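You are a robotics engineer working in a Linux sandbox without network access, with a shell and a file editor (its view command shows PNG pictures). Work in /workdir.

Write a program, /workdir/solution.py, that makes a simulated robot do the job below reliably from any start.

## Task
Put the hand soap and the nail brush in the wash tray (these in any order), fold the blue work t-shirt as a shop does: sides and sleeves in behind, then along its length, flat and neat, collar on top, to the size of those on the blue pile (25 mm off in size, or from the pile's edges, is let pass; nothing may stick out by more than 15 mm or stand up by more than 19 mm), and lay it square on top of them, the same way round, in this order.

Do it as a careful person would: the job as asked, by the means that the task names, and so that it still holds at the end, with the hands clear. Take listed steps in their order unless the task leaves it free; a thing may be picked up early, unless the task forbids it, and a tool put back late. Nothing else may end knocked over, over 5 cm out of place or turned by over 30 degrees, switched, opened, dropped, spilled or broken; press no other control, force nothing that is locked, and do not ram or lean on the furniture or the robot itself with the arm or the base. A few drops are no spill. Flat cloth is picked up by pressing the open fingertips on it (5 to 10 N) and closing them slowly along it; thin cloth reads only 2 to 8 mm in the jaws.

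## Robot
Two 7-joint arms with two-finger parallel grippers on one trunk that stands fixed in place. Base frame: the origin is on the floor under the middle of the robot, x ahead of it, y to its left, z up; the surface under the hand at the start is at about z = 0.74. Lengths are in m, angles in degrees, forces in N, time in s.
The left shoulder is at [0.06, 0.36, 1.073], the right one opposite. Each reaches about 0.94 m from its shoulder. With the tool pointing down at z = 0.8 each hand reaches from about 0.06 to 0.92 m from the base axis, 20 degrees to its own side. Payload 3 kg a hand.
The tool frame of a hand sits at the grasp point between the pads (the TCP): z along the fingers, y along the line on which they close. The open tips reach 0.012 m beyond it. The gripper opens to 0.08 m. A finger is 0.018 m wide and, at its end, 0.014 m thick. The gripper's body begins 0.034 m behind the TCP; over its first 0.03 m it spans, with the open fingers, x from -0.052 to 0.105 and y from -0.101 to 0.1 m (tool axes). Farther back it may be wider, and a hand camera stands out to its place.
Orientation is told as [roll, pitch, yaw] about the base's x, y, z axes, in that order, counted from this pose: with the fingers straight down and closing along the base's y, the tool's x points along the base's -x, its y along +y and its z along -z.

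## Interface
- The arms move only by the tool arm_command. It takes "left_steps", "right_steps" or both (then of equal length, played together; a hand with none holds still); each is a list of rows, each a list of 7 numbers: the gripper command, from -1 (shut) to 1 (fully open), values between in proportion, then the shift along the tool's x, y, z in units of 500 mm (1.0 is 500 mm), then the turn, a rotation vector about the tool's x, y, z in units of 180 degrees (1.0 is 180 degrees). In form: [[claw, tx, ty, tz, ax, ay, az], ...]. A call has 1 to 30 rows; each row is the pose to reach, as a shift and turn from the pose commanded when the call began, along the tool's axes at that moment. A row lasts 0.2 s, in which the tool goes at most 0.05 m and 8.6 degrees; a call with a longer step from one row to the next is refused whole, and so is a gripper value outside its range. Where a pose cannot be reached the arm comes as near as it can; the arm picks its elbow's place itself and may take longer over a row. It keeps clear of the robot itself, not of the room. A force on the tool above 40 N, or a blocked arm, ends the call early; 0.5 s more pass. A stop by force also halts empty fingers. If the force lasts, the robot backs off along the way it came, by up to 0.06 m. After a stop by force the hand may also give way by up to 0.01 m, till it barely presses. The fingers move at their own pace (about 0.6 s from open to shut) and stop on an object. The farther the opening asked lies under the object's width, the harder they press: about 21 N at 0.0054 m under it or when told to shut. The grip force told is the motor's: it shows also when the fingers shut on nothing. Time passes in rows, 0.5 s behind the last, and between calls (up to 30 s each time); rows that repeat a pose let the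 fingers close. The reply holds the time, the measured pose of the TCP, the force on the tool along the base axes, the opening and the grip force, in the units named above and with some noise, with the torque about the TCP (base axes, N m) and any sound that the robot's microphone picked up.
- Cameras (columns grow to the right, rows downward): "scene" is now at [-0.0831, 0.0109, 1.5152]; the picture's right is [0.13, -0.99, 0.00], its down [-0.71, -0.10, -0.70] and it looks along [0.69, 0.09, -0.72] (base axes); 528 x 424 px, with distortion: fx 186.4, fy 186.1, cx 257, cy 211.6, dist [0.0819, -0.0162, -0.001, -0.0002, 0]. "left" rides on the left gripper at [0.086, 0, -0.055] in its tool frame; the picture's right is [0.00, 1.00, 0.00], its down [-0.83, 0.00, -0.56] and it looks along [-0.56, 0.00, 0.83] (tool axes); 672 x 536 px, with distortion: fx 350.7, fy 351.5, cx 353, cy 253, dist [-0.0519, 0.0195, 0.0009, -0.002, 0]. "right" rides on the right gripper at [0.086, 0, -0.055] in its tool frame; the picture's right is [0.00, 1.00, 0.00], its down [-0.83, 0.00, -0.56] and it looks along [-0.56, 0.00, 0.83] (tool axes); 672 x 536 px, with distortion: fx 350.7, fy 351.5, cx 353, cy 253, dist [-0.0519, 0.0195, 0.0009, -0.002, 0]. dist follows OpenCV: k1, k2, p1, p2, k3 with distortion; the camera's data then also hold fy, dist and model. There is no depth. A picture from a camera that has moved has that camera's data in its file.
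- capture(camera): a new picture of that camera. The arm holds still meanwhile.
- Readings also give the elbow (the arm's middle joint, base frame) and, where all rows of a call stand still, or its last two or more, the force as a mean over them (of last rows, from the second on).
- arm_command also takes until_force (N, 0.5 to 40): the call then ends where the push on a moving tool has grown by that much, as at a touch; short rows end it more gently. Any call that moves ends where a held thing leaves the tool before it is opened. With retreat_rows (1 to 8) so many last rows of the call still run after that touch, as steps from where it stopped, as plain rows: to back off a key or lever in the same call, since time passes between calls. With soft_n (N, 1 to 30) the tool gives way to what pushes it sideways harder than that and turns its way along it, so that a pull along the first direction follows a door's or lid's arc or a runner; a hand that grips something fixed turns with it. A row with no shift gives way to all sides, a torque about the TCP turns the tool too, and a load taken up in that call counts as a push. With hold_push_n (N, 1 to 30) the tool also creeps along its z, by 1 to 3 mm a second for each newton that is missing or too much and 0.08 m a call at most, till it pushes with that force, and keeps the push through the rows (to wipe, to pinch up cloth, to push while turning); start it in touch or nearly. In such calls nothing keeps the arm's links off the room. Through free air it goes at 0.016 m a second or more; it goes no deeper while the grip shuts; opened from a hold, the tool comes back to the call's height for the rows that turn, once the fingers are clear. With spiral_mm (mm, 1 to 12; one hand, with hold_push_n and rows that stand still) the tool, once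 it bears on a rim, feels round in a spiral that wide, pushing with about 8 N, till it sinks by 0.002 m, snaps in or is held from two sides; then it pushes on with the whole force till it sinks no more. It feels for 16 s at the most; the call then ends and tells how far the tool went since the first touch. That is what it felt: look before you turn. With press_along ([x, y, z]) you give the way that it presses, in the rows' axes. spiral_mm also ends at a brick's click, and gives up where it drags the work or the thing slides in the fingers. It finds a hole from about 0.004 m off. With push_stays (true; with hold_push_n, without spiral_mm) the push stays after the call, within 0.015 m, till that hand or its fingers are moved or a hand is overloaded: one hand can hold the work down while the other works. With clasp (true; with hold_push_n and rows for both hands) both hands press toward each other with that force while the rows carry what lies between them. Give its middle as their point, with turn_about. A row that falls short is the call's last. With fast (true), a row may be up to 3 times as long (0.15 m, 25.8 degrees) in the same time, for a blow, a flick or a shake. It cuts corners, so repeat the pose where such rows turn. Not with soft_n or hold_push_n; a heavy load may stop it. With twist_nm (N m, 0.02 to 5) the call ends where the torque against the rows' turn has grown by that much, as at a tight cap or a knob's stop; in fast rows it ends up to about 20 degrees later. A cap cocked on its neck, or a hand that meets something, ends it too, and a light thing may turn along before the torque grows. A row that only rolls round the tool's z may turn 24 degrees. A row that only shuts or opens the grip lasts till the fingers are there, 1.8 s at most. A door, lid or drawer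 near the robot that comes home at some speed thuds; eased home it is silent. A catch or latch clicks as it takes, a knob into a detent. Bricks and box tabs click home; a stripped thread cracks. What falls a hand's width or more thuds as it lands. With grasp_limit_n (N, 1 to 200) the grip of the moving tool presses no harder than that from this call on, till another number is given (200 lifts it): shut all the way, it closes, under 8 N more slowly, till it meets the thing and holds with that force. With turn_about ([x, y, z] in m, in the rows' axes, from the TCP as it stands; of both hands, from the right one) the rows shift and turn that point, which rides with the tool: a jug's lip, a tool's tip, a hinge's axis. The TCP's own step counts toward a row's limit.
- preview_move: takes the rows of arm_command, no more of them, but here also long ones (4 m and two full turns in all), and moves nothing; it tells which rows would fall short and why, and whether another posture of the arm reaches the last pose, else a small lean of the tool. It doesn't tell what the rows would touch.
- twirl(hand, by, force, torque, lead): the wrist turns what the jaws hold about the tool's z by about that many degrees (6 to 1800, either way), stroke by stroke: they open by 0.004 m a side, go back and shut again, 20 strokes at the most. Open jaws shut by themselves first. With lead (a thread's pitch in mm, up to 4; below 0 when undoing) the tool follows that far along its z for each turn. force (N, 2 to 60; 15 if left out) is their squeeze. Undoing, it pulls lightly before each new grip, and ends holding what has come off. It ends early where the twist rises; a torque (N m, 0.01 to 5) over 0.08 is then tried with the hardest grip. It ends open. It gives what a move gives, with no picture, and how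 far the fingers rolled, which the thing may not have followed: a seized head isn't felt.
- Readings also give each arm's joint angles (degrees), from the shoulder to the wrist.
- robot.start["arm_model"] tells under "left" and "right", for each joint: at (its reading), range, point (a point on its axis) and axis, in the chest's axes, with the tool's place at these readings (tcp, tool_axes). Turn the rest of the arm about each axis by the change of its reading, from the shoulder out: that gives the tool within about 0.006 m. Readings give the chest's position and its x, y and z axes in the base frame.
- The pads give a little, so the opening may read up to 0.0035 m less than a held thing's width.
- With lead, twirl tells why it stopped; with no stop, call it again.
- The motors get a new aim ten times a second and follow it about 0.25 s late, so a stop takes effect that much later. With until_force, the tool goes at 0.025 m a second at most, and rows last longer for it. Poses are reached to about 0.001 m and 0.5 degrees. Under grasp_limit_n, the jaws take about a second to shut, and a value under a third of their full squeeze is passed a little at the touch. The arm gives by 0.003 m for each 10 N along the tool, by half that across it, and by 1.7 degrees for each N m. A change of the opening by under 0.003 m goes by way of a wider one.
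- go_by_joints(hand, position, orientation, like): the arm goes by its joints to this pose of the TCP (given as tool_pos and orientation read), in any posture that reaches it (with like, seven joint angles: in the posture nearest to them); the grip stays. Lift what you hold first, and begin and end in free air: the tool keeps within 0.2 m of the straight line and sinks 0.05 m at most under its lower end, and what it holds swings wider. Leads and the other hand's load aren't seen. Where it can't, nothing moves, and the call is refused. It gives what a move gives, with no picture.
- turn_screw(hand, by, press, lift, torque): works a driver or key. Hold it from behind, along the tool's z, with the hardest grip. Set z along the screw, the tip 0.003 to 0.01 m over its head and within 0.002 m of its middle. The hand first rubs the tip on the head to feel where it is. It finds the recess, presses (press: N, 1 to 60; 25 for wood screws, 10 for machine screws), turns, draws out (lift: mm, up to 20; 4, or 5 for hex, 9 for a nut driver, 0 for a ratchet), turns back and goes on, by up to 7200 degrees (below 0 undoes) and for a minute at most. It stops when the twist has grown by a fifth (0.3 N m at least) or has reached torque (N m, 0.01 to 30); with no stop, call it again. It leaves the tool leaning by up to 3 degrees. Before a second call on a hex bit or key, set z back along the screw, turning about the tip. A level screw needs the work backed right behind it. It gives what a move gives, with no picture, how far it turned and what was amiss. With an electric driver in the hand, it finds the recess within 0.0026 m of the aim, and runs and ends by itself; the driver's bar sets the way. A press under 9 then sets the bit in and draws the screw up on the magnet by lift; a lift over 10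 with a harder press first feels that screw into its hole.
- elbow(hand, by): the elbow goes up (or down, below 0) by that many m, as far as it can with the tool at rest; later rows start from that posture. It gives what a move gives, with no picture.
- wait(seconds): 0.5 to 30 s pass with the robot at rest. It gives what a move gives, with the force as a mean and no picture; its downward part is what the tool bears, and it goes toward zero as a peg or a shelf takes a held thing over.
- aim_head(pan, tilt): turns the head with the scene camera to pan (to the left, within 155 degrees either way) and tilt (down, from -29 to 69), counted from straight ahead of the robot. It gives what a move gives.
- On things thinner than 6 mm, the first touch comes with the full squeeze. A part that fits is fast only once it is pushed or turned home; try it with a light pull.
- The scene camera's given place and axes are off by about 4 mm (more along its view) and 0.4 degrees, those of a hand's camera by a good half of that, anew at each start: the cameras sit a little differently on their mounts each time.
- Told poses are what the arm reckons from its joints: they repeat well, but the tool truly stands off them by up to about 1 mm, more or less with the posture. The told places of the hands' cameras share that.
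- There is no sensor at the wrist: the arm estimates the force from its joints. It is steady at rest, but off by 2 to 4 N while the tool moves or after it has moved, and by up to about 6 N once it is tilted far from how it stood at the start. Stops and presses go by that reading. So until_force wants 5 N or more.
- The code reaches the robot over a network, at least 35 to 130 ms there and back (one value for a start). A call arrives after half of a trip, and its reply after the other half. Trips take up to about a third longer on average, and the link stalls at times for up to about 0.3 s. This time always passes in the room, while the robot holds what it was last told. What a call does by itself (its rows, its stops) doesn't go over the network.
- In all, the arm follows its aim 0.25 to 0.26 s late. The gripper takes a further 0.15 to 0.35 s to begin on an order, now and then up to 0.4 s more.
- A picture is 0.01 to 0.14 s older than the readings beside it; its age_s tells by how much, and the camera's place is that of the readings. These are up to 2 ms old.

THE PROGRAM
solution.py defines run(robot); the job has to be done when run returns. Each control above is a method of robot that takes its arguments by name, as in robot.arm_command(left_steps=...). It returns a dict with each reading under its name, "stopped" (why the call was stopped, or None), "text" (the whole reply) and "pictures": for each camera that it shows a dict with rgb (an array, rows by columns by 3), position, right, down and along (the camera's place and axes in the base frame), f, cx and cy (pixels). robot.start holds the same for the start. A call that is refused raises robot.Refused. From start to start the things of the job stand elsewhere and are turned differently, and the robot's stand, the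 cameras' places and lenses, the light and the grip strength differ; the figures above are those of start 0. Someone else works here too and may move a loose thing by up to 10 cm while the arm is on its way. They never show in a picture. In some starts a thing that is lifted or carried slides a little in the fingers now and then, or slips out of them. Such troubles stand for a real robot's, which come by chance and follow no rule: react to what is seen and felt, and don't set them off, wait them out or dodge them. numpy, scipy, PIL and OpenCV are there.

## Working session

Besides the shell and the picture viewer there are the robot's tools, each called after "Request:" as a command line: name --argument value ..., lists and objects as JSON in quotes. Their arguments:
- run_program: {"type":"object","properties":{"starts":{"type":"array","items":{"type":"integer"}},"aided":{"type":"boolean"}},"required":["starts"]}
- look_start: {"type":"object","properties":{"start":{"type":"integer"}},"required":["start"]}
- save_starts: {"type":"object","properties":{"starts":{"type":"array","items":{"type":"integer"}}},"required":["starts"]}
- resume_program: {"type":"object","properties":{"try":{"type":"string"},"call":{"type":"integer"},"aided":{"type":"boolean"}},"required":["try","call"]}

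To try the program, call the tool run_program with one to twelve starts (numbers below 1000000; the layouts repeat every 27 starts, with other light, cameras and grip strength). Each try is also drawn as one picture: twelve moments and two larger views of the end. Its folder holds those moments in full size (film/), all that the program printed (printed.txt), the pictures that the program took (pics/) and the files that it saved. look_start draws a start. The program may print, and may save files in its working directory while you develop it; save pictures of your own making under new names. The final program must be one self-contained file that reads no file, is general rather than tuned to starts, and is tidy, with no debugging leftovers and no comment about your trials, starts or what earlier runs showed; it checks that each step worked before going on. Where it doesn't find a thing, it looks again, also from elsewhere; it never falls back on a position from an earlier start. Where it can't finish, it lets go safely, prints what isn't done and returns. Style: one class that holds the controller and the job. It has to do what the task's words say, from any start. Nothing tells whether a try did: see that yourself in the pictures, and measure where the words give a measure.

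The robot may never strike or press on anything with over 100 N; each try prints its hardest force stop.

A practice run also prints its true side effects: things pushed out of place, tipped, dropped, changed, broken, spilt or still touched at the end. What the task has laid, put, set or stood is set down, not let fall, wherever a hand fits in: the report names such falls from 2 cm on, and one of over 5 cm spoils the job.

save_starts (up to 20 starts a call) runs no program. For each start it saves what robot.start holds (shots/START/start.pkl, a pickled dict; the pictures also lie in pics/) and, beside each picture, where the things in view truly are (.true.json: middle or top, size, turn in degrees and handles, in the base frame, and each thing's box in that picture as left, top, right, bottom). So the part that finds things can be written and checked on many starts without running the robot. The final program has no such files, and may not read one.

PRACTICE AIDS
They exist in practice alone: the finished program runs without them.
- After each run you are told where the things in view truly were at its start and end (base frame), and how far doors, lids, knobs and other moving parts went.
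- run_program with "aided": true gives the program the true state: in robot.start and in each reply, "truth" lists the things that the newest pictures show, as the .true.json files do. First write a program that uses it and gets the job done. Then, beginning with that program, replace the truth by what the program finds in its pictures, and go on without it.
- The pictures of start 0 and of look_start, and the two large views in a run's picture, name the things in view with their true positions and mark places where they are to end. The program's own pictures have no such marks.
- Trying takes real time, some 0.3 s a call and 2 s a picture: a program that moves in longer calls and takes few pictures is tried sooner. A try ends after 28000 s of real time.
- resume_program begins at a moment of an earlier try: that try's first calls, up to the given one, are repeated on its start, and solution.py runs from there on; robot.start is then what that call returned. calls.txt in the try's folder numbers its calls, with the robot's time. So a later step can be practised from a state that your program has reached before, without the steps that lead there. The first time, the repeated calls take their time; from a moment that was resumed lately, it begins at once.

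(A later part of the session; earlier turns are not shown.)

View /workdir/runs/042_start2000/film.png

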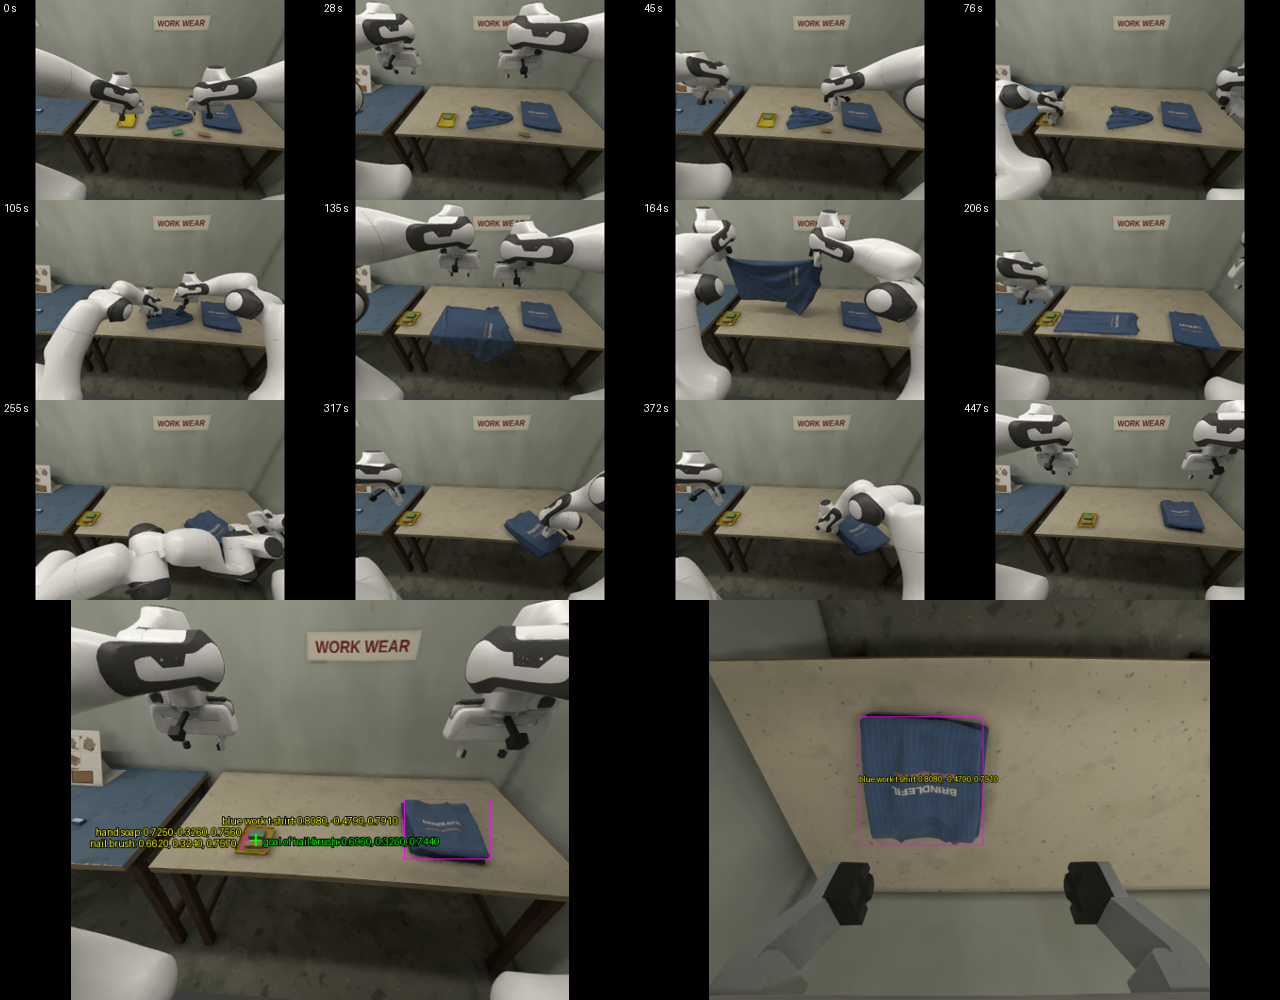

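Request:
run_program --starts '[2025,2032,2034,2040,2043,2044,2045,2046,2047,2048,2050,2051]'

```text
start 2025: the program ran to its end; ended at 443 s after 209 calls; force stops 4, the hardest at 40 N; side effects: none; picture: runs/045_start2025/film.png
truly, at the start (base frame, m): hand soap middle [0.604, -0.108, 0.752], turned -89.0 degrees; wash tray top [0.695, 0.33, 0.744], turned -90.0 degrees; nail brush middle [0.621, -0.207, 0.753], turned -115.0 degrees; blue work t-shirt middle [0.768, -0.025, 0.764], its own corners (two of the hem, then the upper outer ends) [[0.737, 0.15, 0.75], [0.764, 0.064, 0.741], [0.823, 0.102, 0.741], [0.798, 0.021, 0.784]], the middle of its top edge [0.762, 0.011, 0.776], 22% lying open; wash tray middle [0.695, 0.33, 0.751], turned -90.0 degrees
truly, at the end (base frame, m): hand soap middle [0.719, 0.325, 0.756], turned -89.0 degrees; wash tray top [0.695, 0.333, 0.744], turned -90.0 degrees; nail brush middle [0.657, 0.334, 0.757], turned -90.0 degrees; blue work t-shirt middle [0.763, -0.539, 0.79], its own corners (two of the hem, then the upper outer ends) [[0.925, -0.513, 0.787], [0.915, -0.641, 0.787], [0.827, -0.548, 0.784], [0.824, -0.603, 0.798]], the middle of its top edge [0.933, -0.575, 0.781], 28% lying open
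The shirt lies on the pile: its edges are within 9 mm of the pile's, it sticks out by 6 mm and stands up by 10 mm.

start 2032: the program ran to its end; ended at 407 s after 189 calls; force stops 0; side effects: none; picture: runs/045_start2032/film.png
truly, at the start (base frame, m): hand soap middle [0.593, -0.199, 0.752], turned -76.0 degrees; wash tray top [0.695, 0.33, 0.744], turned -90.0 degrees; nail brush middle [0.585, -0.336, 0.753], turned -104.0 degrees; blue work t-shirt middle [0.768, -0.025, 0.764], its own corners (two of the hem, then the upper outer ends) [[0.737, 0.15, 0.75], [0.764, 0.064, 0.741], [0.823, 0.102, 0.741], [0.798, 0.021, 0.784]], the middle of its top edge [0.762, 0.011, 0.776], 22% lying open; wash tray middle [0.695, 0.33, 0.751], turned -90.0 degrees; folded blue t-shirt middle [0.831, -0.421, 0.769], turned -96.0 degrees; folded blue t-shirt middle [0.835, -0.435, 0.749], turned -98.0 degrees
truly, at the end (base frame, m): hand soap middle [0.724, 0.331, 0.756], turned -90.0 degrees; wash tray top [0.696, 0.332, 0.744], turned -90.0 degrees; nail brush middle [0.661, 0.333, 0.757], turned -90.0 degrees; blue work t-shirt middle [0.805, -0.416, 0.79], its own corners (two of the hem, then the upper outer ends) [[0.975, -0.367, 0.784], [0.943, -0.494, 0.79], [0.892, -0.427, 0.784], [0.88, -0.47, 0.794]], the middle of its top edge [0.977, -0.407, 0.781], 28% lying open
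The shirt lies on the pile: its edges are within 14 mm of the pile's, it sticks out by 6 mm and stands up by 8 mm.

start 2034: the program ran to its end; ended at 485 s after 226 calls; force stops 7, the hardest at 40 N; side effects: none; picture: runs/045_start2034/film.png
truly, at the start (base frame, m): hand soap middle [0.613, -0.108, 0.752], turned -87.0 degrees; wash tray top [0.695, 0.33, 0.744], turned -90.0 degrees; nail brush middle [0.612, -0.259, 0.753], turned -103.0 degrees; blue work t-shirt middle [0.768, -0.025, 0.764], its own corners (two of the hem, then the upper outer ends) [[0.737, 0.15, 0.75], [0.764, 0.064, 0.741], [0.823, 0.102, 0.741], [0.798, 0.021, 0.784]], the middle of its top edge [0.762, 0.011, 0.776], 22% lying open; wash tray middle [0.695, 0.33, 0.751], turned -90.0 degrees
truly, at the end (base frame, m): hand soap middle [0.725, 0.326, 0.756], turned -90.0 degrees; wash tray top [0.697, 0.329, 0.744], turned -90.0 degrees; nail brush middle [0.659, 0.328, 0.757], turned -90.0 degrees; blue work t-shirt middle [0.766, -0.544, 0.791], its own corners (two of the hem, then the upper outer ends) [[0.909, -0.472, 0.787], [0.932, -0.607, 0.787], [0.841, -0.571, 0.784], [0.861, -0.535, 0.788]], the middle of its top edge [0.939, -0.511, 0.781], 29% lying open
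The shirt lies on the pile: its edges are within 13 mm of the pile's, it sticks out by 11 mm and stands up by 15 mm.
Not done: the pile is not back in its place (the pile does not slide back).

start 2040: the program ran to its end; ended at 461 s after 220 calls; force stops 5, the hardest at 40 N; side effects: none; picture: runs/045_start2040/film.png
truly, at the start (base frame, m): hand soap middle [0.609, -0.152, 0.752], turned -86.0 degrees; wash tray top [0.695, 0.33, 0.744], turned -90.0 degrees; nail brush middle [0.629, -0.276, 0.753], turned -60.0 degrees; blue work t-shirt middle [0.768, -0.025, 0.764], its own corners (two of the hem, then the upper outer ends) [[0.737, 0.15, 0.75], [0.764, 0.064, 0.741], [0.823, 0.102, 0.741], [0.798, 0.021, 0.784]], the middle of its top edge [0.762, 0.011, 0.776], 22% lying open; wash tray middle [0.695, 0.33, 0.751], turned -90.0 degrees
truly, at the end (base frame, m): hand soap middle [0.721, 0.329, 0.756], turned -89.0 degrees; wash tray top [0.695, 0.331, 0.744], turned -90.0 degrees; nail brush middle [0.658, 0.331, 0.757], turned -89.0 degrees; blue work t-shirt middle [0.764, -0.534, 0.79], its own corners (two of the hem, then the upper outer ends) [[0.927, -0.529, 0.783], [0.897, -0.646, 0.786], [0.827, -0.582, 0.784], [0.852, -0.586, 0.799]], the middle of its top edge [0.927, -0.579, 0.781], 27% lying open
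The shirt lies on the pile: its edges are within 12 mm of the pile's, it sticks out by 15 mm and stands up by 9 mm.

start 2043: the program ran to its end; ended at 533 s after 233 calls; force stops 4, the hardest at 40 N; side effects: none; picture: runs/045_start2043/film.png
truly, at the start (base frame, m): hand soap middle [0.626, -0.149, 0.752], turned -121.0 degrees; wash tray top [0.695, 0.33, 0.744], turned -90.0 degrees; nail brush middle [0.606, -0.276, 0.753], turned -99.0 degrees; blue work t-shirt middle [0.768, -0.025, 0.764], its own corners (two of the hem, then the upper outer ends) [[0.737, 0.151, 0.75], [0.764, 0.064, 0.741], [0.823, 0.102, 0.741], [0.798, 0.022, 0.784]], the middle of its top edge [0.762, 0.011, 0.776], 22% lying open; wash tray middle [0.695, 0.33, 0.751], turned -90.0 degrees; folded blue t-shirt middle [0.823, -0.539, 0.769], turned -108.0 degrees; folded blue t-shirt middle [0.823, -0.538, 0.749], turned -110.0 degrees
truly, at the end (base frame, m): hand soap middle [0.719, 0.322, 0.756], turned -90.0 degrees; wash tray top [0.694, 0.327, 0.744], turned -90.0 degrees; nail brush middle [0.654, 0.327, 0.757], turned -90.0 degrees; blue work t-shirt middle [0.791, -0.546, 0.791], its own corners (two of the hem, then the upper outer ends) [[0.972, -0.538, 0.787], [0.931, -0.646, 0.787], [0.857, -0.552, 0.79], [0.833, -0.612, 0.796]], the middle of its top edge [0.949, -0.596, 0.784], 27% lying open
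The shirt lies on the pile: its edges are within 12 mm of the pile's, it sticks out by 10 mm and stands up by 10 mm.

start 2044: the program ran to its end; ended at 411 s after 192 calls; force stops 0; side effects: none; picture: runs/045_start2044/film.png
truly, at the start (base frame, m): hand soap middle [0.69, -0.267, 0.752], turned -82.0 degrees; wash tray top [0.695, 0.33, 0.744], turned -90.0 degrees; nail brush middle [0.608, -0.252, 0.753], turned -92.0 degrees; blue work t-shirt middle [0.768, -0.025, 0.764], its own corners (two of the hem, then the upper outer ends) [[0.737, 0.15, 0.75], [0.764, 0.064, 0.741], [0.823, 0.102, 0.741], [0.798, 0.021, 0.784]], the middle of its top edge [0.762, 0.011, 0.776], 22% lying open; wash tray middle [0.695, 0.33, 0.751], turned -90.0 degrees; folded blue t-shirt middle [0.792, -0.533, 0.769], turned -93.0 degrees; folded blue t-shirt middle [0.797, -0.545, 0.749], turned -95.0 degrees
truly, at the end (base frame, m): hand soap middle [0.726, 0.33, 0.756], turned -90.0 degrees; wash tray top [0.694, 0.329, 0.744], turned -90.0 degrees; nail brush middle [0.653, 0.332, 0.757], turned -90.0 degrees; blue work t-shirt middle [0.761, -0.536, 0.791], its own corners (two of the hem, then the upper outer ends) [[0.929, -0.478, 0.782], [0.892, -0.624, 0.791], [0.843, -0.57, 0.784], [0.836, -0.553, 0.796]], the middle of its top edge [0.936, -0.536, 0.781], 28% lying open
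The shirt lies on the pile: its edges are within 9 mm of the pile's, it sticks out by 5 mm and stands up by 9 mm.

start 2045: the program ran to its end; ended at 489 s after 223 calls; force stops 4, the hardest at 40 N; side effects: none; picture: runs/045_start2045/film.png
truly, at the start (base frame, m): hand soap middle [0.702, -0.267, 0.752], turned -94.0 degrees; wash tray top [0.695, 0.33, 0.744], turned -90.0 degrees; nail brush middle [0.605, -0.313, 0.753], turned -93.0 degrees; blue work t-shirt middle [0.768, -0.025, 0.764], its own corners (two of the hem, then the upper outer ends) [[0.737, 0.151, 0.75], [0.764, 0.064, 0.741], [0.823, 0.102, 0.741], [0.798, 0.022, 0.784]], the middle of its top edge [0.762, 0.011, 0.776], 22% lying open; wash tray middle [0.695, 0.33, 0.751], turned -90.0 degrees
truly, at the end (base frame, m): hand soap middle [0.722, 0.333, 0.756], turned -90.0 degrees; wash tray top [0.696, 0.335, 0.744], turned -90.0 degrees; nail brush middle [0.659, 0.335, 0.757], turned -90.0 degrees; blue work t-shirt middle [0.841, -0.539, 0.791], its own corners (two of the hem, then the upper outer ends) [[1.006, -0.509, 0.785], [0.975, -0.631, 0.786], [0.92, -0.563, 0.784], [0.9, -0.607, 0.793]], the middle of its top edge [1.008, -0.583, 0.781], 26% lying open
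The shirt lies on the pile: its edges are within 8 mm of the pile's, it sticks out by 5 mm and stands up by 8 mm.

start 2046: the program ran to its end; ended at 411 s after 189 calls; force stops 2, the hardest at 40 N; side effects: none; picture: runs/045_start2046/film.png
truly, at the start (base frame, m): hand soap middle [0.601, -0.145, 0.752], turned -121.0 degrees; wash tray top [0.695, 0.33, 0.744], turned -90.0 degrees; nail brush middle [0.658, -0.279, 0.753], turned -94.0 degrees; blue work t-shirt middle [0.768, -0.025, 0.764], its own corners (two of the hem, then the upper outer ends) [[0.737, 0.15, 0.75], [0.764, 0.064, 0.741], [0.823, 0.102, 0.741], [0.798, 0.021, 0.784]], the middle of its top edge [0.762, 0.011, 0.776], 22% lying open; wash tray middle [0.695, 0.33, 0.751], turned -90.0 degrees; folded blue t-shirt middle [0.828, -0.5, 0.769], turned -95.0 degrees
truly, at the end (base frame, m): hand soap middle [0.721, 0.328, 0.756], turned -90.0 degrees; wash tray top [0.695, 0.329, 0.744], turned -90.0 degrees; nail brush middle [0.657, 0.329, 0.757], turned -90.0 degrees; blue work t-shirt middle [0.801, -0.496, 0.791], its own corners (two of the hem, then the upper outer ends) [[0.958, -0.476, 0.793], [0.937, -0.589, 0.79], [0.884, -0.517, 0.79], [0.878, -0.545, 0.801]], the middle of its top edge [0.973, -0.503, 0.782], 27% lying open
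The shirt lies on the pile: its edges are within 10 mm of the pile's, it sticks out by 9 mm and stands up by 9 mm.

start 2047: the program ran to its end; ended at 401 s after 184 calls; force stops 5, the hardest at 40 N; side effects: none; picture: runs/045_start2047/film.png
truly, at the start (base frame, m): hand soap middle [0.615, -0.183, 0.752], turned -90.0 degrees; wash tray top [0.695, 0.33, 0.744], turned -90.0 degrees; nail brush middle [0.586, -0.337, 0.753], turned -103.0 degrees; blue work t-shirt middle [0.768, -0.025, 0.764], its own corners (two of the hem, then the upper outer ends) [[0.737, 0.15, 0.75], [0.764, 0.064, 0.741], [0.823, 0.102, 0.741], [0.798, 0.021, 0.784]], the middle of its top edge [0.762, 0.011, 0.776], 22% lying open; wash tray middle [0.695, 0.33, 0.751], turned -90.0 degrees; folded blue t-shirt middle [0.835, -0.42, 0.769], turned -85.0 degrees; folded blue t-shirt middle [0.84, -0.423, 0.749], turned -88.0 degrees
truly, at the end (base frame, m): hand soap middle [0.728, 0.334, 0.756], turned -91.0 degrees; wash tray top [0.696, 0.331, 0.744], turned -90.0 degrees; nail brush middle [0.664, 0.331, 0.757], turned -90.0 degrees; blue work t-shirt middle [0.8, -0.417, 0.791], its own corners (two of the hem, then the upper outer ends) [[0.94, -0.345, 0.785], [0.938, -0.445, 0.787], [0.911, -0.386, 0.787], [0.875, -0.473, 0.793]], the middle of its top edge [0.976, -0.371, 0.781], 29% lying open
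The shirt lies on the pile: its edges are within 11 mm of the pile's, it sticks out by 14 mm and stands up by 8 mm.

start 2048: the program ran to its end; ended at 414 s after 191 calls; force stops 2, the hardest at 40 N; side effects: none; picture: runs/045_start2048/film.png
truly, at the start (base frame, m): hand soap middle [0.6, -0.197, 0.752], turned -108.0 degrees; wash tray top [0.695, 0.33, 0.744], turned -90.0 degrees; nail brush middle [0.571, -0.304, 0.753], turned -96.0 degrees; blue work t-shirt middle [0.768, -0.025, 0.764], its own corners (two of the hem, then the upper outer ends) [[0.737, 0.15, 0.75], [0.764, 0.064, 0.741], [0.823, 0.102, 0.741], [0.798, 0.021, 0.784]], the middle of its top edge [0.762, 0.011, 0.776], 22% lying open; wash tray middle [0.695, 0.33, 0.751], turned -90.0 degrees; folded blue t-shirt middle [0.812, -0.549, 0.769], turned -101.0 degrees; folded blue t-shirt middle [0.815, -0.557, 0.749], turned -103.0 degrees
truly, at the end (base frame, m): hand soap middle [0.721, 0.329, 0.756], turned -90.0 degrees; wash tray top [0.694, 0.331, 0.744], turned -90.0 degrees; nail brush middle [0.659, 0.33, 0.757], turned -90.0 degrees; blue work t-shirt middle [0.773, -0.558, 0.791], its own corners (two of the hem, then the upper outer ends) [[0.939, -0.535, 0.784], [0.918, -0.668, 0.784], [0.828, -0.557, 0.784], [0.859, -0.608, 0.79]], the middle of its top edge [0.94, -0.614, 0.781], 27% lying open
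The shirt lies on the pile: its edges are within 10 mm of the pile's, it sticks out by 8 mm and stands up by 8 mm.

start 2050: the program ran to its end; ended at 411 s after 185 calls; force stops 2, the hardest at 40 N; side effects: none; picture: runs/045_start2050/film.png
truly, at the start (base frame, m): hand soap middle [0.582, 0.018, 0.752], turned -83.0 degrees; wash tray top [0.695, 0.43, 0.744], turned -90.0 degrees; nail brush middle [0.615, -0.149, 0.753], turned -72.0 degrees; blue work t-shirt middle [0.768, 0.075, 0.764], its own corners (two of the hem, then the upper outer ends) [[0.737, 0.25, 0.75], [0.764, 0.164, 0.741], [0.823, 0.202, 0.741], [0.798, 0.121, 0.784]], the middle of its top edge [0.762, 0.111, 0.776], 22% lying open; wash tray middle [0.695, 0.43, 0.751], turned -90.0 degrees
truly, at the end (base frame, m): hand soap middle [0.716, 0.429, 0.756], turned -92.0 degrees; wash tray top [0.693, 0.435, 0.744], turned -90.0 degrees; nail brush middle [0.653, 0.436, 0.757], turned -90.0 degrees; blue work t-shirt middle [0.812, -0.422, 0.792], its own corners (two of the hem, then the upper outer ends) [[0.954, -0.322, 0.783], [0.995, -0.447, 0.784], [0.873, -0.39, 0.788], [0.884, -0.456, 0.794]], the middle of its top edge [0.977, -0.393, 0.781], 26% lying open
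The shirt lies on the pile: its edges are within 13 mm of the pile's, it sticks out by 10 mm and stands up by 8 mm.

start 2051: the program ran to its end; ended at 407 s after 193 calls; force stops 2, the hardest at 40 N; side effects: none; picture: runs/045_start2051/film.png
truly, at the start (base frame, m): hand soap middle [0.63, -0.143, 0.752], turned -93.0 degrees; wash tray top [0.695, 0.33, 0.744], turned -90.0 degrees; nail brush middle [0.674, -0.286, 0.753], turned -93.0 degrees; blue work t-shirt middle [0.768, -0.025, 0.764], its own corners (two of the hem, then the upper outer ends) [[0.737, 0.15, 0.75], [0.764, 0.064, 0.741], [0.823, 0.102, 0.741], [0.798, 0.021, 0.784]], the middle of its top edge [0.762, 0.011, 0.776], 22% lying open; wash tray middle [0.695, 0.33, 0.751], turned -90.0 degrees
truly, at the end (base frame, m): hand soap middle [0.722, 0.325, 0.756], turned -91.0 degrees; wash tray top [0.694, 0.33, 0.744], turned -90.0 degrees; nail brush middle [0.658, 0.33, 0.757], turned -90.0 degrees; blue work t-shirt middle [0.773, -0.544, 0.79], its own corners (two of the hem, then the upper outer ends) [[0.912, -0.457, 0.784], [0.955, -0.605, 0.788], [0.853, -0.554, 0.784], [0.867, -0.532, 0.798]], the middle of its top edge [0.929, -0.477, 0.781], 28% lying open
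The shirt lies on the pile: its edges are within 13 mm of the pile's, it sticks out by 12 mm and stands up by 10 mm.
```

```bash
cd /workdir; cp solution.py tmp/sol_045.py; cp -r src tmp/src_v8; grep -vE '^[0-9]+ [0-9.]+ s (arm_command|capture|go_by_joints|elbow)$' runs/045*/calls.txt | head -50; cat runs/045_start2034/printed.txt; cat dev/ret.py; python dev/ret.py runs/045*
```

```text
The shirt lies on the pile: its edges are within 13 mm of the pile's, it sticks out by 11 mm and stands up by 15 mm.
Not done: the pile is not back in its place (the pile does not slide back).
import sys,time,os; sys.path.insert(0,'/workdir/dev')
from t2 import *
for d in sys.argv[1:]:
    fs=[f for f in sorted(glob.glob(d+'/pics/*_right.png')) if not os.path.basename(f).startswith('000_')]
    j=job(); ps=[pic(j,f) for f in fs]
    high=[p['position'][2]>1.28 for p in ps]
    home=j.spot(ps[0],'pile')
    last=[i for i,p in enumerate(ps) if 1.15<p['position'][2]<1.22 and abs(p['right'][0])>0.3]
    if not last: continue
    work=j.spot(ps[max(i for i in range(last[0]) if high[i])],'pile')
    out=[]
    for p in ps[last[-1]+1:]:
        b=j.spot(p,'pile with the shirt')
        if b is not None: out.append(np.round([*1000*in_frame(b[:2],home),b[2]-home[2]]).astype(int))
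    print(d[5:],'home',home[:3].round(3),'work',None if work is None else work[:3].round(3),*out)
045_start2025 home [ 0.786 -0.54  -7.667] work [ 0.624 -0.341 37.183] [-141    3   -6] [-104   -1   -5] [-74  -3  -4] [-48  -3  -2] [-18  -4  -1]
045_start2032 home [ 0.81  -0.419 -6.634] work [ 0.614 -0.342 36.069] [-178  -26   17] [-10   5   4]
045_start2034 home [ 0.821 -0.537  7.483] work [ 0.621 -0.342 35.882] [-154  158   20] [-132   73    9] [-128   39    6] [-127   -2    0] [-104   -2    1] [-94  -2   1] [-79  -1   2] [-52  -1   1]
045_start2040 home [  0.773  -0.534 -13.741] work [ 0.624 -0.343 37.175] [-129   -5    3] [-65  -2   3] [-51  -1   3] [-44  -1   3] [-36  -1   3] [-29   0   2] [-11   0   2]
045_start2043 home [  0.804  -0.534 -18.815] work [ 0.621 -0.349 35.288] [-162  -32    8] [-116  -23    8] [-106  -22    8] [-75 -18   7] [-36 -15   5] [ -5 -11   2]
045_start2044 home [ 0.771 -0.532 -3.548] work [ 0.615 -0.342 35.682] [-129    4   -7] [-11  -7  -1]
045_start2045 home [  0.849  -0.528 -15.143] work [ 0.618 -0.345 36.476] [-207  -31    6] [-123  -22    6] [-87 -19   5] [-73 -17   5] [-50 -15   4] [-11 -14   3]
045_start2046 home [ 0.81  -0.501 -5.764] work [ 0.625 -0.345 36.729] [-159   -4    2] [-117    1    3] [-86   3   3] [-9  5  2]
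045_start2047 home [ 0.816 -0.421  4.103] work [ 0.627 -0.336 35.925] [-162   38   14] [-160   -7    4] [-109   -1    5] [-92   2   6] [-71   5   5] [-14   7   3]
045_start2048 home [  0.799  -0.548 -11.327] work [ 0.612 -0.358 38.903] [-159  -13    0] [-94 -14   1] [-19 -15   0]
045_start2050 home [ 0.83  -0.424 13.287] work [ 0.623 -0.334 35.125] [-172    6   -1] [-146    7    0] [-62   5   0] [-15   5   0]
045_start2051 home [ 0.78  -0.545 18.392] work [ 0.618 -0.336 35.456] [-65  84   6] [-59   4   1] [-32   6   2] [-8  6  2]
```

View /workdir/runs/045_start2034/film.png

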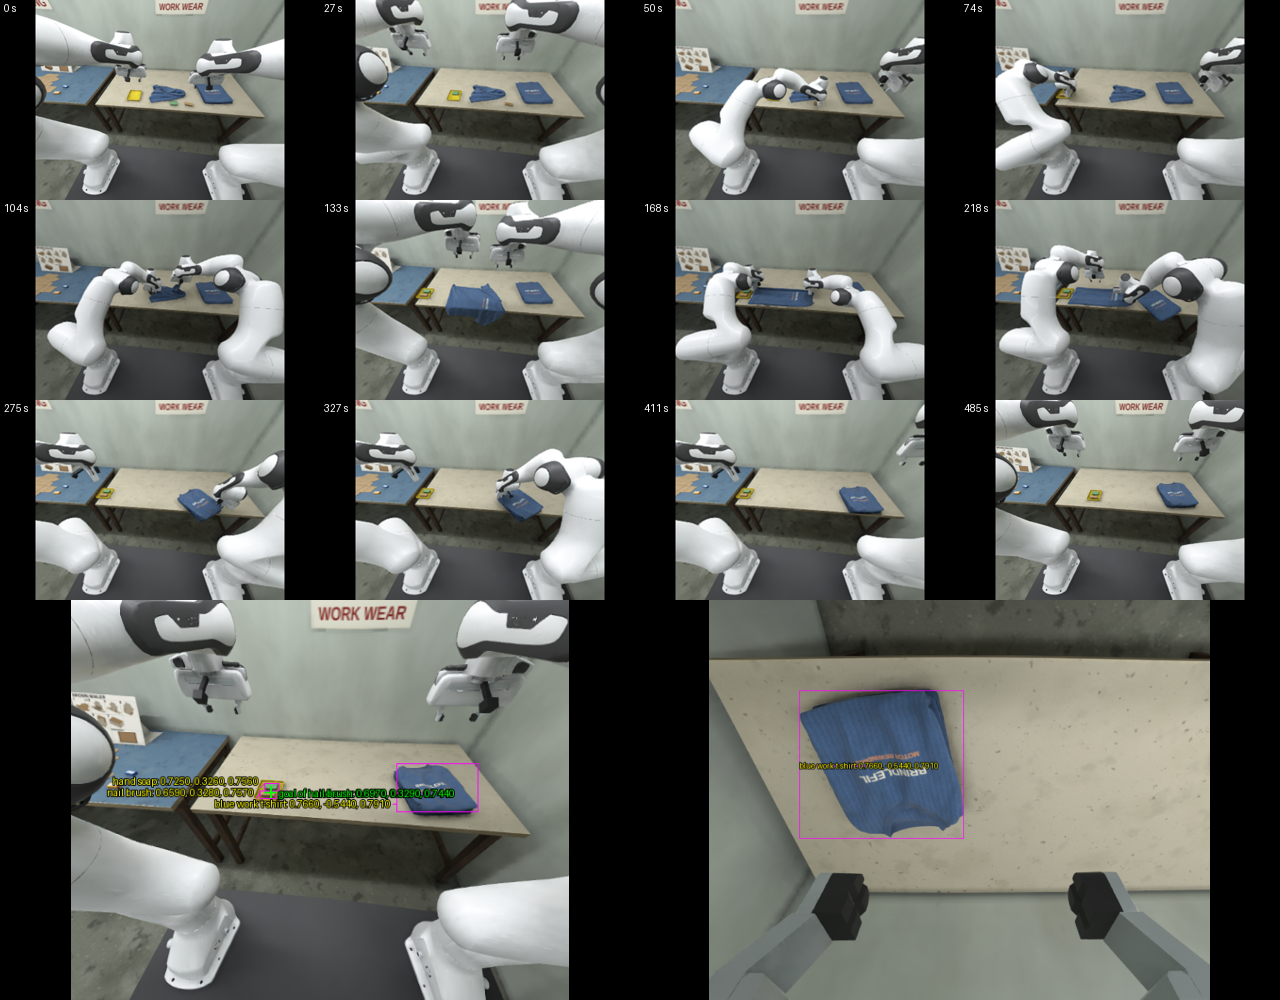

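```bash
cd /workdir && for f in $(ls -d runs/03[5-9]*/log.txt runs/04[01]*/log.txt 2>/dev/null); do grep -A2 "STOP" $f | grep -A1 -E "^#.*shove.*STOP" | grep -v "^--" | sed "s|^|${f:5:14} |" | cut -c1-220; done | grep -A1 -v "until_force" | head -90; cat dev/rl2.py
```

```text
035_start11/lo #83 t=170.9 r=321 return_pile>shove  STOP stopped in row 12 (right hand): the force on the tool passed its limit
035_start11/lo       r [ 0.568 -0.34   0.755] [ 5.  0. -0.] op 0.0799 F [0.6, 1.1, 0.9]  OFF [-0.094 -0.037 -0.001 10.826  0.047 -0.498]
035_start2/log #68 t=129.5 r=220 return_pile>shove  STOP stopped in row 14 (right hand): the force on the tool passed its limit
035_start2/log       r [ 0.63  -0.296  0.754] [-5. -0. -0.] op 0.0797 F [0.2, -0.3, -0.3]  OFF [-0.027 -0.007 -0.001  2.942 -0.416 -0.163]
035_start2/log #95 t=182.6 r=322 return_pile>shove  STOP stopped in row 19 (right hand): the force on the tool passed its limit
035_start2/log       r [ 0.61  -0.297  0.756] [-3.  5. -0.] op 0.0797 F [1.0, -2.6, 0.2]  OFF [-0.047 -0.015 -0.001  5.342  0.044  0.464]
035_start6/log #91 t=185.6 r=338 return_pile>shove  STOP stopped in row 12 (right hand): the force on the tool passed its limit
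035_start6/log       r [ 0.574 -0.338  0.755] [ 4. 22.  2.] op 0.08 F [1.1, -2.1, 2.1]  OFF [-0.086 -0.031 -0.     9.233 -0.42   3.89 ]
036_start1/log #63 t=126.6 r=277 return_pile>shove {'until_force': 8} STOP stopped in row 2 (right hand): the force on the tool changed by as muc
036_start1/log       r [ 0.824 -0.211  0.761] [-87.   0. -14.] op 0.0801 F [0.2, -0.5, 4.0]  OFF [-0.002  0.001  0.005 -0.041 -0.309  0.084]
036_start1/log #68 t=138.6 r=354 return_pile>shove {'until_force': 8} STOP stopped in row 2 (right hand): the force on the tool changed by as muc
036_start1/log       r [ 0.823 -0.211  0.76 ] [-87.   1. -14.] op 0.0801 F [0.7, -0.4, 2.4]  OFF [ 0.    -0.     0.005  0.36  -0.016  0.099]
036_start1/log #73 t=150.7 r=426 return_pile>shove {'until_force': 8} STOP stopped in row 2 (right hand): the force on the tool changed by as muc
036_start1/log       r [ 0.825 -0.211  0.76 ] [-87.   1. -14.] op 0.0801 F [0.8, 0.0, 3.4]  OFF [ 0.    -0.     0.004 -0.223 -0.059  0.097]
036_start1/log #78 t=162.9 r=511 return_pile>shove {'until_force': 8} STOP stopped in row 2 (right hand): the force on the tool changed by as muc
036_start1/log       r [ 0.825 -0.211  0.759] [-87.   1. -14.] op 0.0801 F [0.4, -0.5, 3.1] 
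036_start1/log #133 t=271.2 r=819 return_pile>shove {'until_force': 8} STOP stopped in row 2 (right hand): the force on the tool changed by as muc
036_start1/log       r [ 0.829 -0.221  0.76 ] [-87.   1. -14.] op 0.0801 F [0.3, -0.8, 3.7]  OFF [0.002 0.001 0.006 0.123 0.021 0.201]
036_start1/log #138 t=283.1 r=883 return_pile>shove {'until_force': 8} STOP stopped in row 2 (right hand): the force on the tool changed by as muc
036_start1/log       r [ 0.827 -0.22   0.761] [-88.   1. -14.] op 0.0801 F [0.7, -0.4, 3.0]  OFF [-0.001  0.     0.007 -0.042 -0.099 -0.205]
036_start1/log #167 t=346.0 r=1067 return_pile>shove {'until_force': 8} STOP stopped in row 2 (right hand): the force on the tool changed by as muc
036_start1/log       r [ 0.828 -0.217  0.759] [-87.   1. -14.] op 0.0801 F [0.5, -1.8, 4.1]  OFF [ 0.001 -0.     0.005  0.11   0.418  0.02 ]
036_start1/log #172 t=358.0 r=1109 return_pile>shove {'until_force': 8} STOP stopped in row 2 (right hand): the force on the tool changed by as muc
036_start1/log       r [ 0.826 -0.217  0.759] [-87.   1. -14.] op 0.0801 F [1.4, 0.1, 3.6]  OFF [-0.    -0.001  0.005 -0.029 -0.187 -0.31 ]
036_start1/log #177 t=369.9 r=1157 return_pile>shove {'until_force': 8} STOP stopped in row 2 (right hand): the force on the tool changed by as muc
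036_start1/log       r [ 0.826 -0.214  0.759] [-87.   1. -14.] op 0.0801 F [-0.8, -0.6, 3.5]  OFF [ 0.     0.     0.004  0.166 -0.178  0.391]
036_start1/log #182 t=381.9 r=1215 return_pile>shove {'until_force': 8} STOP stopped in row 2 (right hand): the force on the tool changed by as muc
036_start1/log       r [ 0.826 -0.216  0.759] [-87.   1. -14.] op 0.0801 F [1.6, -1.4, 3.4]  OFF [-0.     0.     0.004 -0.082 -0.015 -0.101]
036_start1/log #187 t=393.9 r=1271 return_pile>shove {'until_force': 8} STOP stopped in row 2 (right hand): the force on the tool changed by as muc
036_start1/log       r [ 0.826 -0.213  0.76 ] [-87.   0. -14.] op 0.0801 F [0.4, -1.5, 3.5]  OFF [ 0.     0.001  0.006 -0.143 -0.334  0.083]
036_start1/log #192 t=405.9 r=1321 return_pile>shove {'until_force': 8} STOP stopped in row 2 (right hand): the force on the tool changed by as muc
036_start1/log       r [ 0.826 -0.215  0.759] [-87.   1. -14.] op 0.0801 F [0.7, -0.6, 2.1]  OFF [-0.001 -0.     0.005  0.199  0.25  -0.087]
036_start2/log #66 t=123.0 r=231 return_pile>shove  STOP stopped in row 13 (right hand): the force on the tool passed its limit
036_start2/log       r [ 0.612 -0.298  0.756] [-3.  9. -0.] op 0.0797 F [-2.1, -2.6, 2.6]  OFF [-0.044 -0.014 -0.001  5.325 -0.413  0.949]
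036_start2/log #71 t=136.4 r=279 return_pile>shove {'until_force': 8} STOP stopped in row 2 (right hand): the force on the tool changed by as muc
036_start2/log       r [ 0.823 -0.209  0.764] [-88.   0. -14.] op 0.0797 F [0.4, -3.4, 3.5]  OFF [ 0.003  0.     0.01  -0.065  0.082  0.002]
036_start2/log #76 t=148.2 r=352 return_pile>shove {'until_force': 8} STOP stopped in row 2 (right hand): the force on the tool changed by as muc
036_start2/log       r [ 0.819 -0.209  0.763] [-88.   0. -14.] op 0.0797 F [-1.7, -3.1, 1.5]  OFF [-0.     0.     0.008  0.142 -0.067  0.098]
036_start2/log #81 t=160.1 r=424 return_pile>shove {'until_force': 8} STOP stopped in row 2 (right hand): the force on the tool changed by as muc
036_start2/log       r [ 0.82  -0.21   0.762] [-88.   0. -14.] op 0.0797 F [-1.1, -1.2, 3.7]  OFF [ 0.    -0.     0.008 -0.05  -0.015  0.1  ]
036_start2/log #86 t=171.8 r=493 return_pile>shove {'until_force': 8} STOP stopped in row 2 (right hand): the force on the tool changed by as muc
036_start2/log       r [ 0.82  -0.209  0.761] [-88.   0. -14.] op 0.0797 F [-2.6, -3.6, 6.2]  OFF [-0.     0.     0.007  0.058 -0.182 -0.006]
036_start2/log #91 t=183.7 r=559 return_pile>shove {'until_force': 8} STOP stopped in row 2 (right hand): the force on the tool changed by as muc
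036_start2/log       r [ 0.819 -0.21   0.761] [-88.   1. -14.] op 0.0797 F [1.0, -2.0, 4.5]  OFF [-0.    -0.     0.007 -0.174  0.163 -0.295]
036_start2/log #96 t=195.6 r=621 return_pile>shove {'until_force': 8} STOP stopped in row 2 (right hand): the force on the tool changed by as muc
036_start2/log       r [ 0.819 -0.209  0.76 ] [-88.   0. -14.] op 0.0797 F [-0.5, -1.1, 2.4]  OFF [-0.     0.     0.006  0.25   0.058  0.102]
036_start2/log #119 t=242.8 r=733 return_pile>shove  STOP stopped in row 18 (right hand): the force on the tool passed its limit
036_start2/log       r [ 0.54  -0.332  0.754] [ 7. 10.  1.] op 0.0794 F [-1.1, -2.6, 2.0]  OFF [-0.114 -0.048 -0.004 14.199  0.114  2.581]
036_start2/log #124 t=255.8 r=769 return_pile>shove {'until_force': 8} STOP stopped in row 2 (right hand): the force on the tool changed by as muc
036_start2/log       r [ 0.766 -0.203  0.76 ] [-79.   3. -13.] op 0.0797 F [0.3, -3.2, 4.7]  OFF [-0.001  0.002  0.006  0.258 -0.093  0.287]
036_start2/log #129 t=267.1 r=809 return_pile>shove {'until_force': 8} STOP stopped in row 2 (right hand): the force on the tool changed by as muc
036_start2/log       r [ 0.766 -0.205  0.759] [-79.   3. -14.] op 0.0797 F [0.1, -4.3, 2.7]  OFF [-0.     0.     0.005 -0.161  0.018 -0.302]
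036_start2/log #141 t=293.1 r=915 return_pile>shove  STOP stopped in row 5 (right hand): the force on the tool passed its limit 
036_start2/log       r [ 0.548 -0.39   0.754] [ 3. 10.  1.] op 0.0795 F [-2.1, -1.1, 1.0]  OFF [-0.097 -0.032 -0.004 11.125 -0.216  1.921]
036_start2/log #176 t=369.8 r=1093 return_pile>shove {'until_force': 8} STOP stopped in row 2 (right hand): the force on the tool changed by as muc
036_start2/log       r [ 0.829 -0.211  0.763] [-94.  -1. -14.] op 0.0797 F [-0.8, -0.6, 3.1]  OFF [-0.005  0.002  0.007  0.058 -0.468  0.132]
036_start3/log #57 t=112.0 r=198 return_pile>shove {'until_force': 8} STOP stopped in row 2 (right hand): the force on the tool changed by as muc
036_start3/log       r [ 0.735 -0.2    0.764] [-75.   4. -13.] op 0.0795 F [-0.9, 0.5, 3.9]  OFF [0.002 0.002 0.009 0.146 0.657 0.701]
036_start3/log #62 t=123.7 r=274 return_pile>shove {'until_force': 8} STOP stopped in row 2 (right hand): the force on the tool changed by as muc
036_start3/log       r [ 0.732 -0.204  0.763] [-75.   4. -14.] op 0.0795 F [-0.3, 1.0, 1.8]  OFF [-0.    -0.     0.009  0.011 -0.092 -0.025]
036_start3/log #67 t=135.5 r=350 return_pile>shove {'until_force': 8} STOP stopped in row 2 (right hand): the force on the tool changed by as muc
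036_start3/log       r [ 0.732 -0.205  0.763] [-75.   4. -13.] op 0.0795 F [1.1, 0.0, 1.4]  OFF [ 0.     0.     0.008 -0.26  -0.018  0.202]
036_start3/log #72 t=147.6 r=423 return_pile>shove {'until_force': 8} STOP stopped in row 2 (right hand): the force on the tool changed by as muc
036_start3/log       r [ 0.732 -0.205  0.762] [-74.   4. -14.] op 0.0795 F [1.0, 0.7, 1.8]  OFF [ 0.     0.     0.008  0.116  0.149 -0.063]
036_start3/log #77 t=159.4 r=497 return_pile>shove {'until_force': 8} STOP stopped in row 2 (right hand): the force on the tool changed by as muc
036_start3/log       r [ 0.731 -0.206  0.762] [-75.   3. -14.] op 0.0795 F [0.4, -1.6, 3.3]  OFF [-0.001 -0.     0.008 -0.078 -0.223 -0.372]
036_start3/log #82 t=171.2 r=564 return_pile>shove {'until_force': 8} STOP stopped in row 2 (right hand): the force on the tool changed by as muc
036_start3/log       r [ 0.732 -0.206  0.762] [-75.   4. -13.] op 0.0795 F [-1.1, -0.2, 2.4]  OFF [ 0.    -0.     0.008 -0.122 -0.108  0.281]
036_start3/log #87 t=183.1 r=627 return_pile>shove {'until_force': 8} STOP stopped in row 2 (right hand): the force on the tool changed by as muc
036_start3/log       r [ 0.732 -0.205  0.761] [-74.   4. -13.] op 0.0795 F [0.0, -0.5, 1.9]  OFF [0.    0.    0.007 0.305 0.382 0.003]
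036_start3/log #131 t=258.7 r=793 return_pile>shove {'until_force': 8} STOP stopped in row 2 (right hand): the force on the tool changed by as muc
036_start3/log       r [ 0.717 -0.204  0.76 ] [-71.   5. -13.] op 0.0795 F [-0.7, -0.4, 2.8]  OFF [ 0.001  0.     0.004 -0.002  0.153  0.157]
036_start3/log #136 t=270.4 r=839 return_pile>shove {'until_force': 8} STOP stopped in row 2 (right hand): the force on the tool changed by as muc
036_start3/log       r [ 0.715 -0.205  0.759] [-71.   5. -13.] op 0.0795 F [0.3, -0.6, 2.1] 
036_start3/log #141 t=282.3 r=900 return_pile>shove {'until_force': 8} STOP stopped in row 2 (right hand): the force on the tool changed by as muc
036_start3/log       r [ 0.717 -0.204  0.759] [-72.   4. -13.] op 0.0795 F [1.2, -1.1, 3.1]  OFF [ 0.001  0.001  0.004 -0.133 -0.062  0.085]
036_start3/log #146 t=294.2 r=945 return_pile>shove {'until_force': 8} STOP stopped in row 2 (right hand): the force on the tool changed by as muc
036_start3/log       r [ 0.716 -0.206  0.759] [-71.   5. -13.] op 0.0795 F [-0.9, 0.6, 1.3] 
036_start3/log #151 t=306.0 r=983 return_pile>shove {'until_force': 8} STOP stopped in row 2 (right hand): the force on the tool changed by as muc
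036_start3/log       r [ 0.716 -0.206  0.759] [-71.   5. -13.] op 0.0799 F [-0.4, 0.3, 2.2]  OFF [-0.    -0.     0.004  0.037  0.133 -0.061]
036_start3/log #156 t=317.8 r=1035 return_pile>shove {'until_force': 8} STOP stopped in row 2 (right hand): the force on the tool changed by as muc
036_start3/log       r [ 0.716 -0.206  0.76 ] [-72.   4. -13.] op 0.0795 F [0.9, -0.4, -0.7]  OFF [-0.     0.     0.004 -0.131 -0.278 -0.198]
036_start3/log #161 t=329.7 r=1072 return_pile>shove {'until_force': 8} STOP stopped in row 2 (right hand): the force on the tool changed by as muc
036_start3/log       r [ 0.717 -0.206  0.759] [-72.   5. -13.] op 0.0795 F [0.0, -1.0, 2.5] 
036_start4/log #70 t=132.1 r=231 return_pile>shove {'until_force': 8} STOP stopped in row 2 (right hand): the force on the tool changed by as muc
036_start4/log       r [ 0.689 -0.21   0.761] [-71.   5. -13.] op 0.0794 F [-0.9, 2.1, 1.9]  OFF [-0.001  0.002  0.006 -0.005  0.43   0.253]
036_start4/log #75 t=143.6 r=292 return_pile>shove {'until_force': 8} STOP stopped in row 2 (right hand): the force on the tool changed by as muc
036_start4/log       r [ 0.688 -0.214  0.761] [-72.   4. -13.] op 0.0797 F [-0.6, 3.7, 4.5]  OFF [ 0.    -0.     0.006 -0.317 -0.259 -0.087]
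036_start4/log #80 t=155.0 r=352 return_pile>shove {'until_force': 8} STOP stopped in row 2 (right hand): the force on the tool changed by as muc
036_start4/log       r [ 0.689 -0.213  0.76 ] [-71.   4. -13.] op 0.0794 F [-0.3, 1.3, 2.3]  OFF [ 0.     0.     0.005  0.417 -0.155  0.157]
import sys,glob,re,time,os; sys.path.insert(0,'/workdir/dev')
from t2 import *
def sides(d):
    pics=[f for f in sorted(glob.glob(d+'/pics/*.png')) if not os.path.basename(f).startswith('000_')]
    k=-1; out=[]
    for l in open(d+'/log.txt'):
        if l.startswith('#') and ' pic ' in l: k+=1
        if 'SIDES' in l: out.append((pics[k-2:k+1], vec(*map(float,re.findall(r'-?\d+\.?\d*(?:e-?\d+)?',l.split('SIDES')[1])))))
    return out
def draw(j,cells,h,label):
    im=np.full((230,210,3),255,np.uint8); loc=in_frame(cells,j.pile)
    c=cv2.applyColorMap(np.clip((h-0.779)*1000*255/56,0,255).astype(np.uint8)[:,None],cv2.COLORMAP_TURBO)[:,0]
    for (a,b),col in zip(loc,c): cv2.circle(im,(int(105-b/0.002),int(115-a/0.002)),1,col.tolist(),-1)
    cv2.putText(im,label,(2,10),0,0.38,(0,0,0),1,cv2.LINE_AA); return cv2.resize(im,None,fx=1.5,fy=1.5,interpolation=cv2.INTER_NEAREST)
if __name__=='__main__':
    ims=[]
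    for d in sys.argv[1:]:
        for fs,pile in sides(d):
            j=job(); j.pile=pile; ps=[pic(j,f) for f in fs]
            cells,h=j.relief(ps)
            s=np.percentile(h,(50,99,99.7))*1000-779
            print(d[5:],[f[-13:-10] for f in fs],len(h),s.round()); ims.append(draw(j,cells,h,d[9:]+str(s.round())))
    while len(ims)%6: ims.append(ims[0]*0)
    cv2.imwrite('/workdir/tmp/c.png',np.vstack([np.hstack(ims[i:i+6]) for i in range(0,len(ims),6)]))
```

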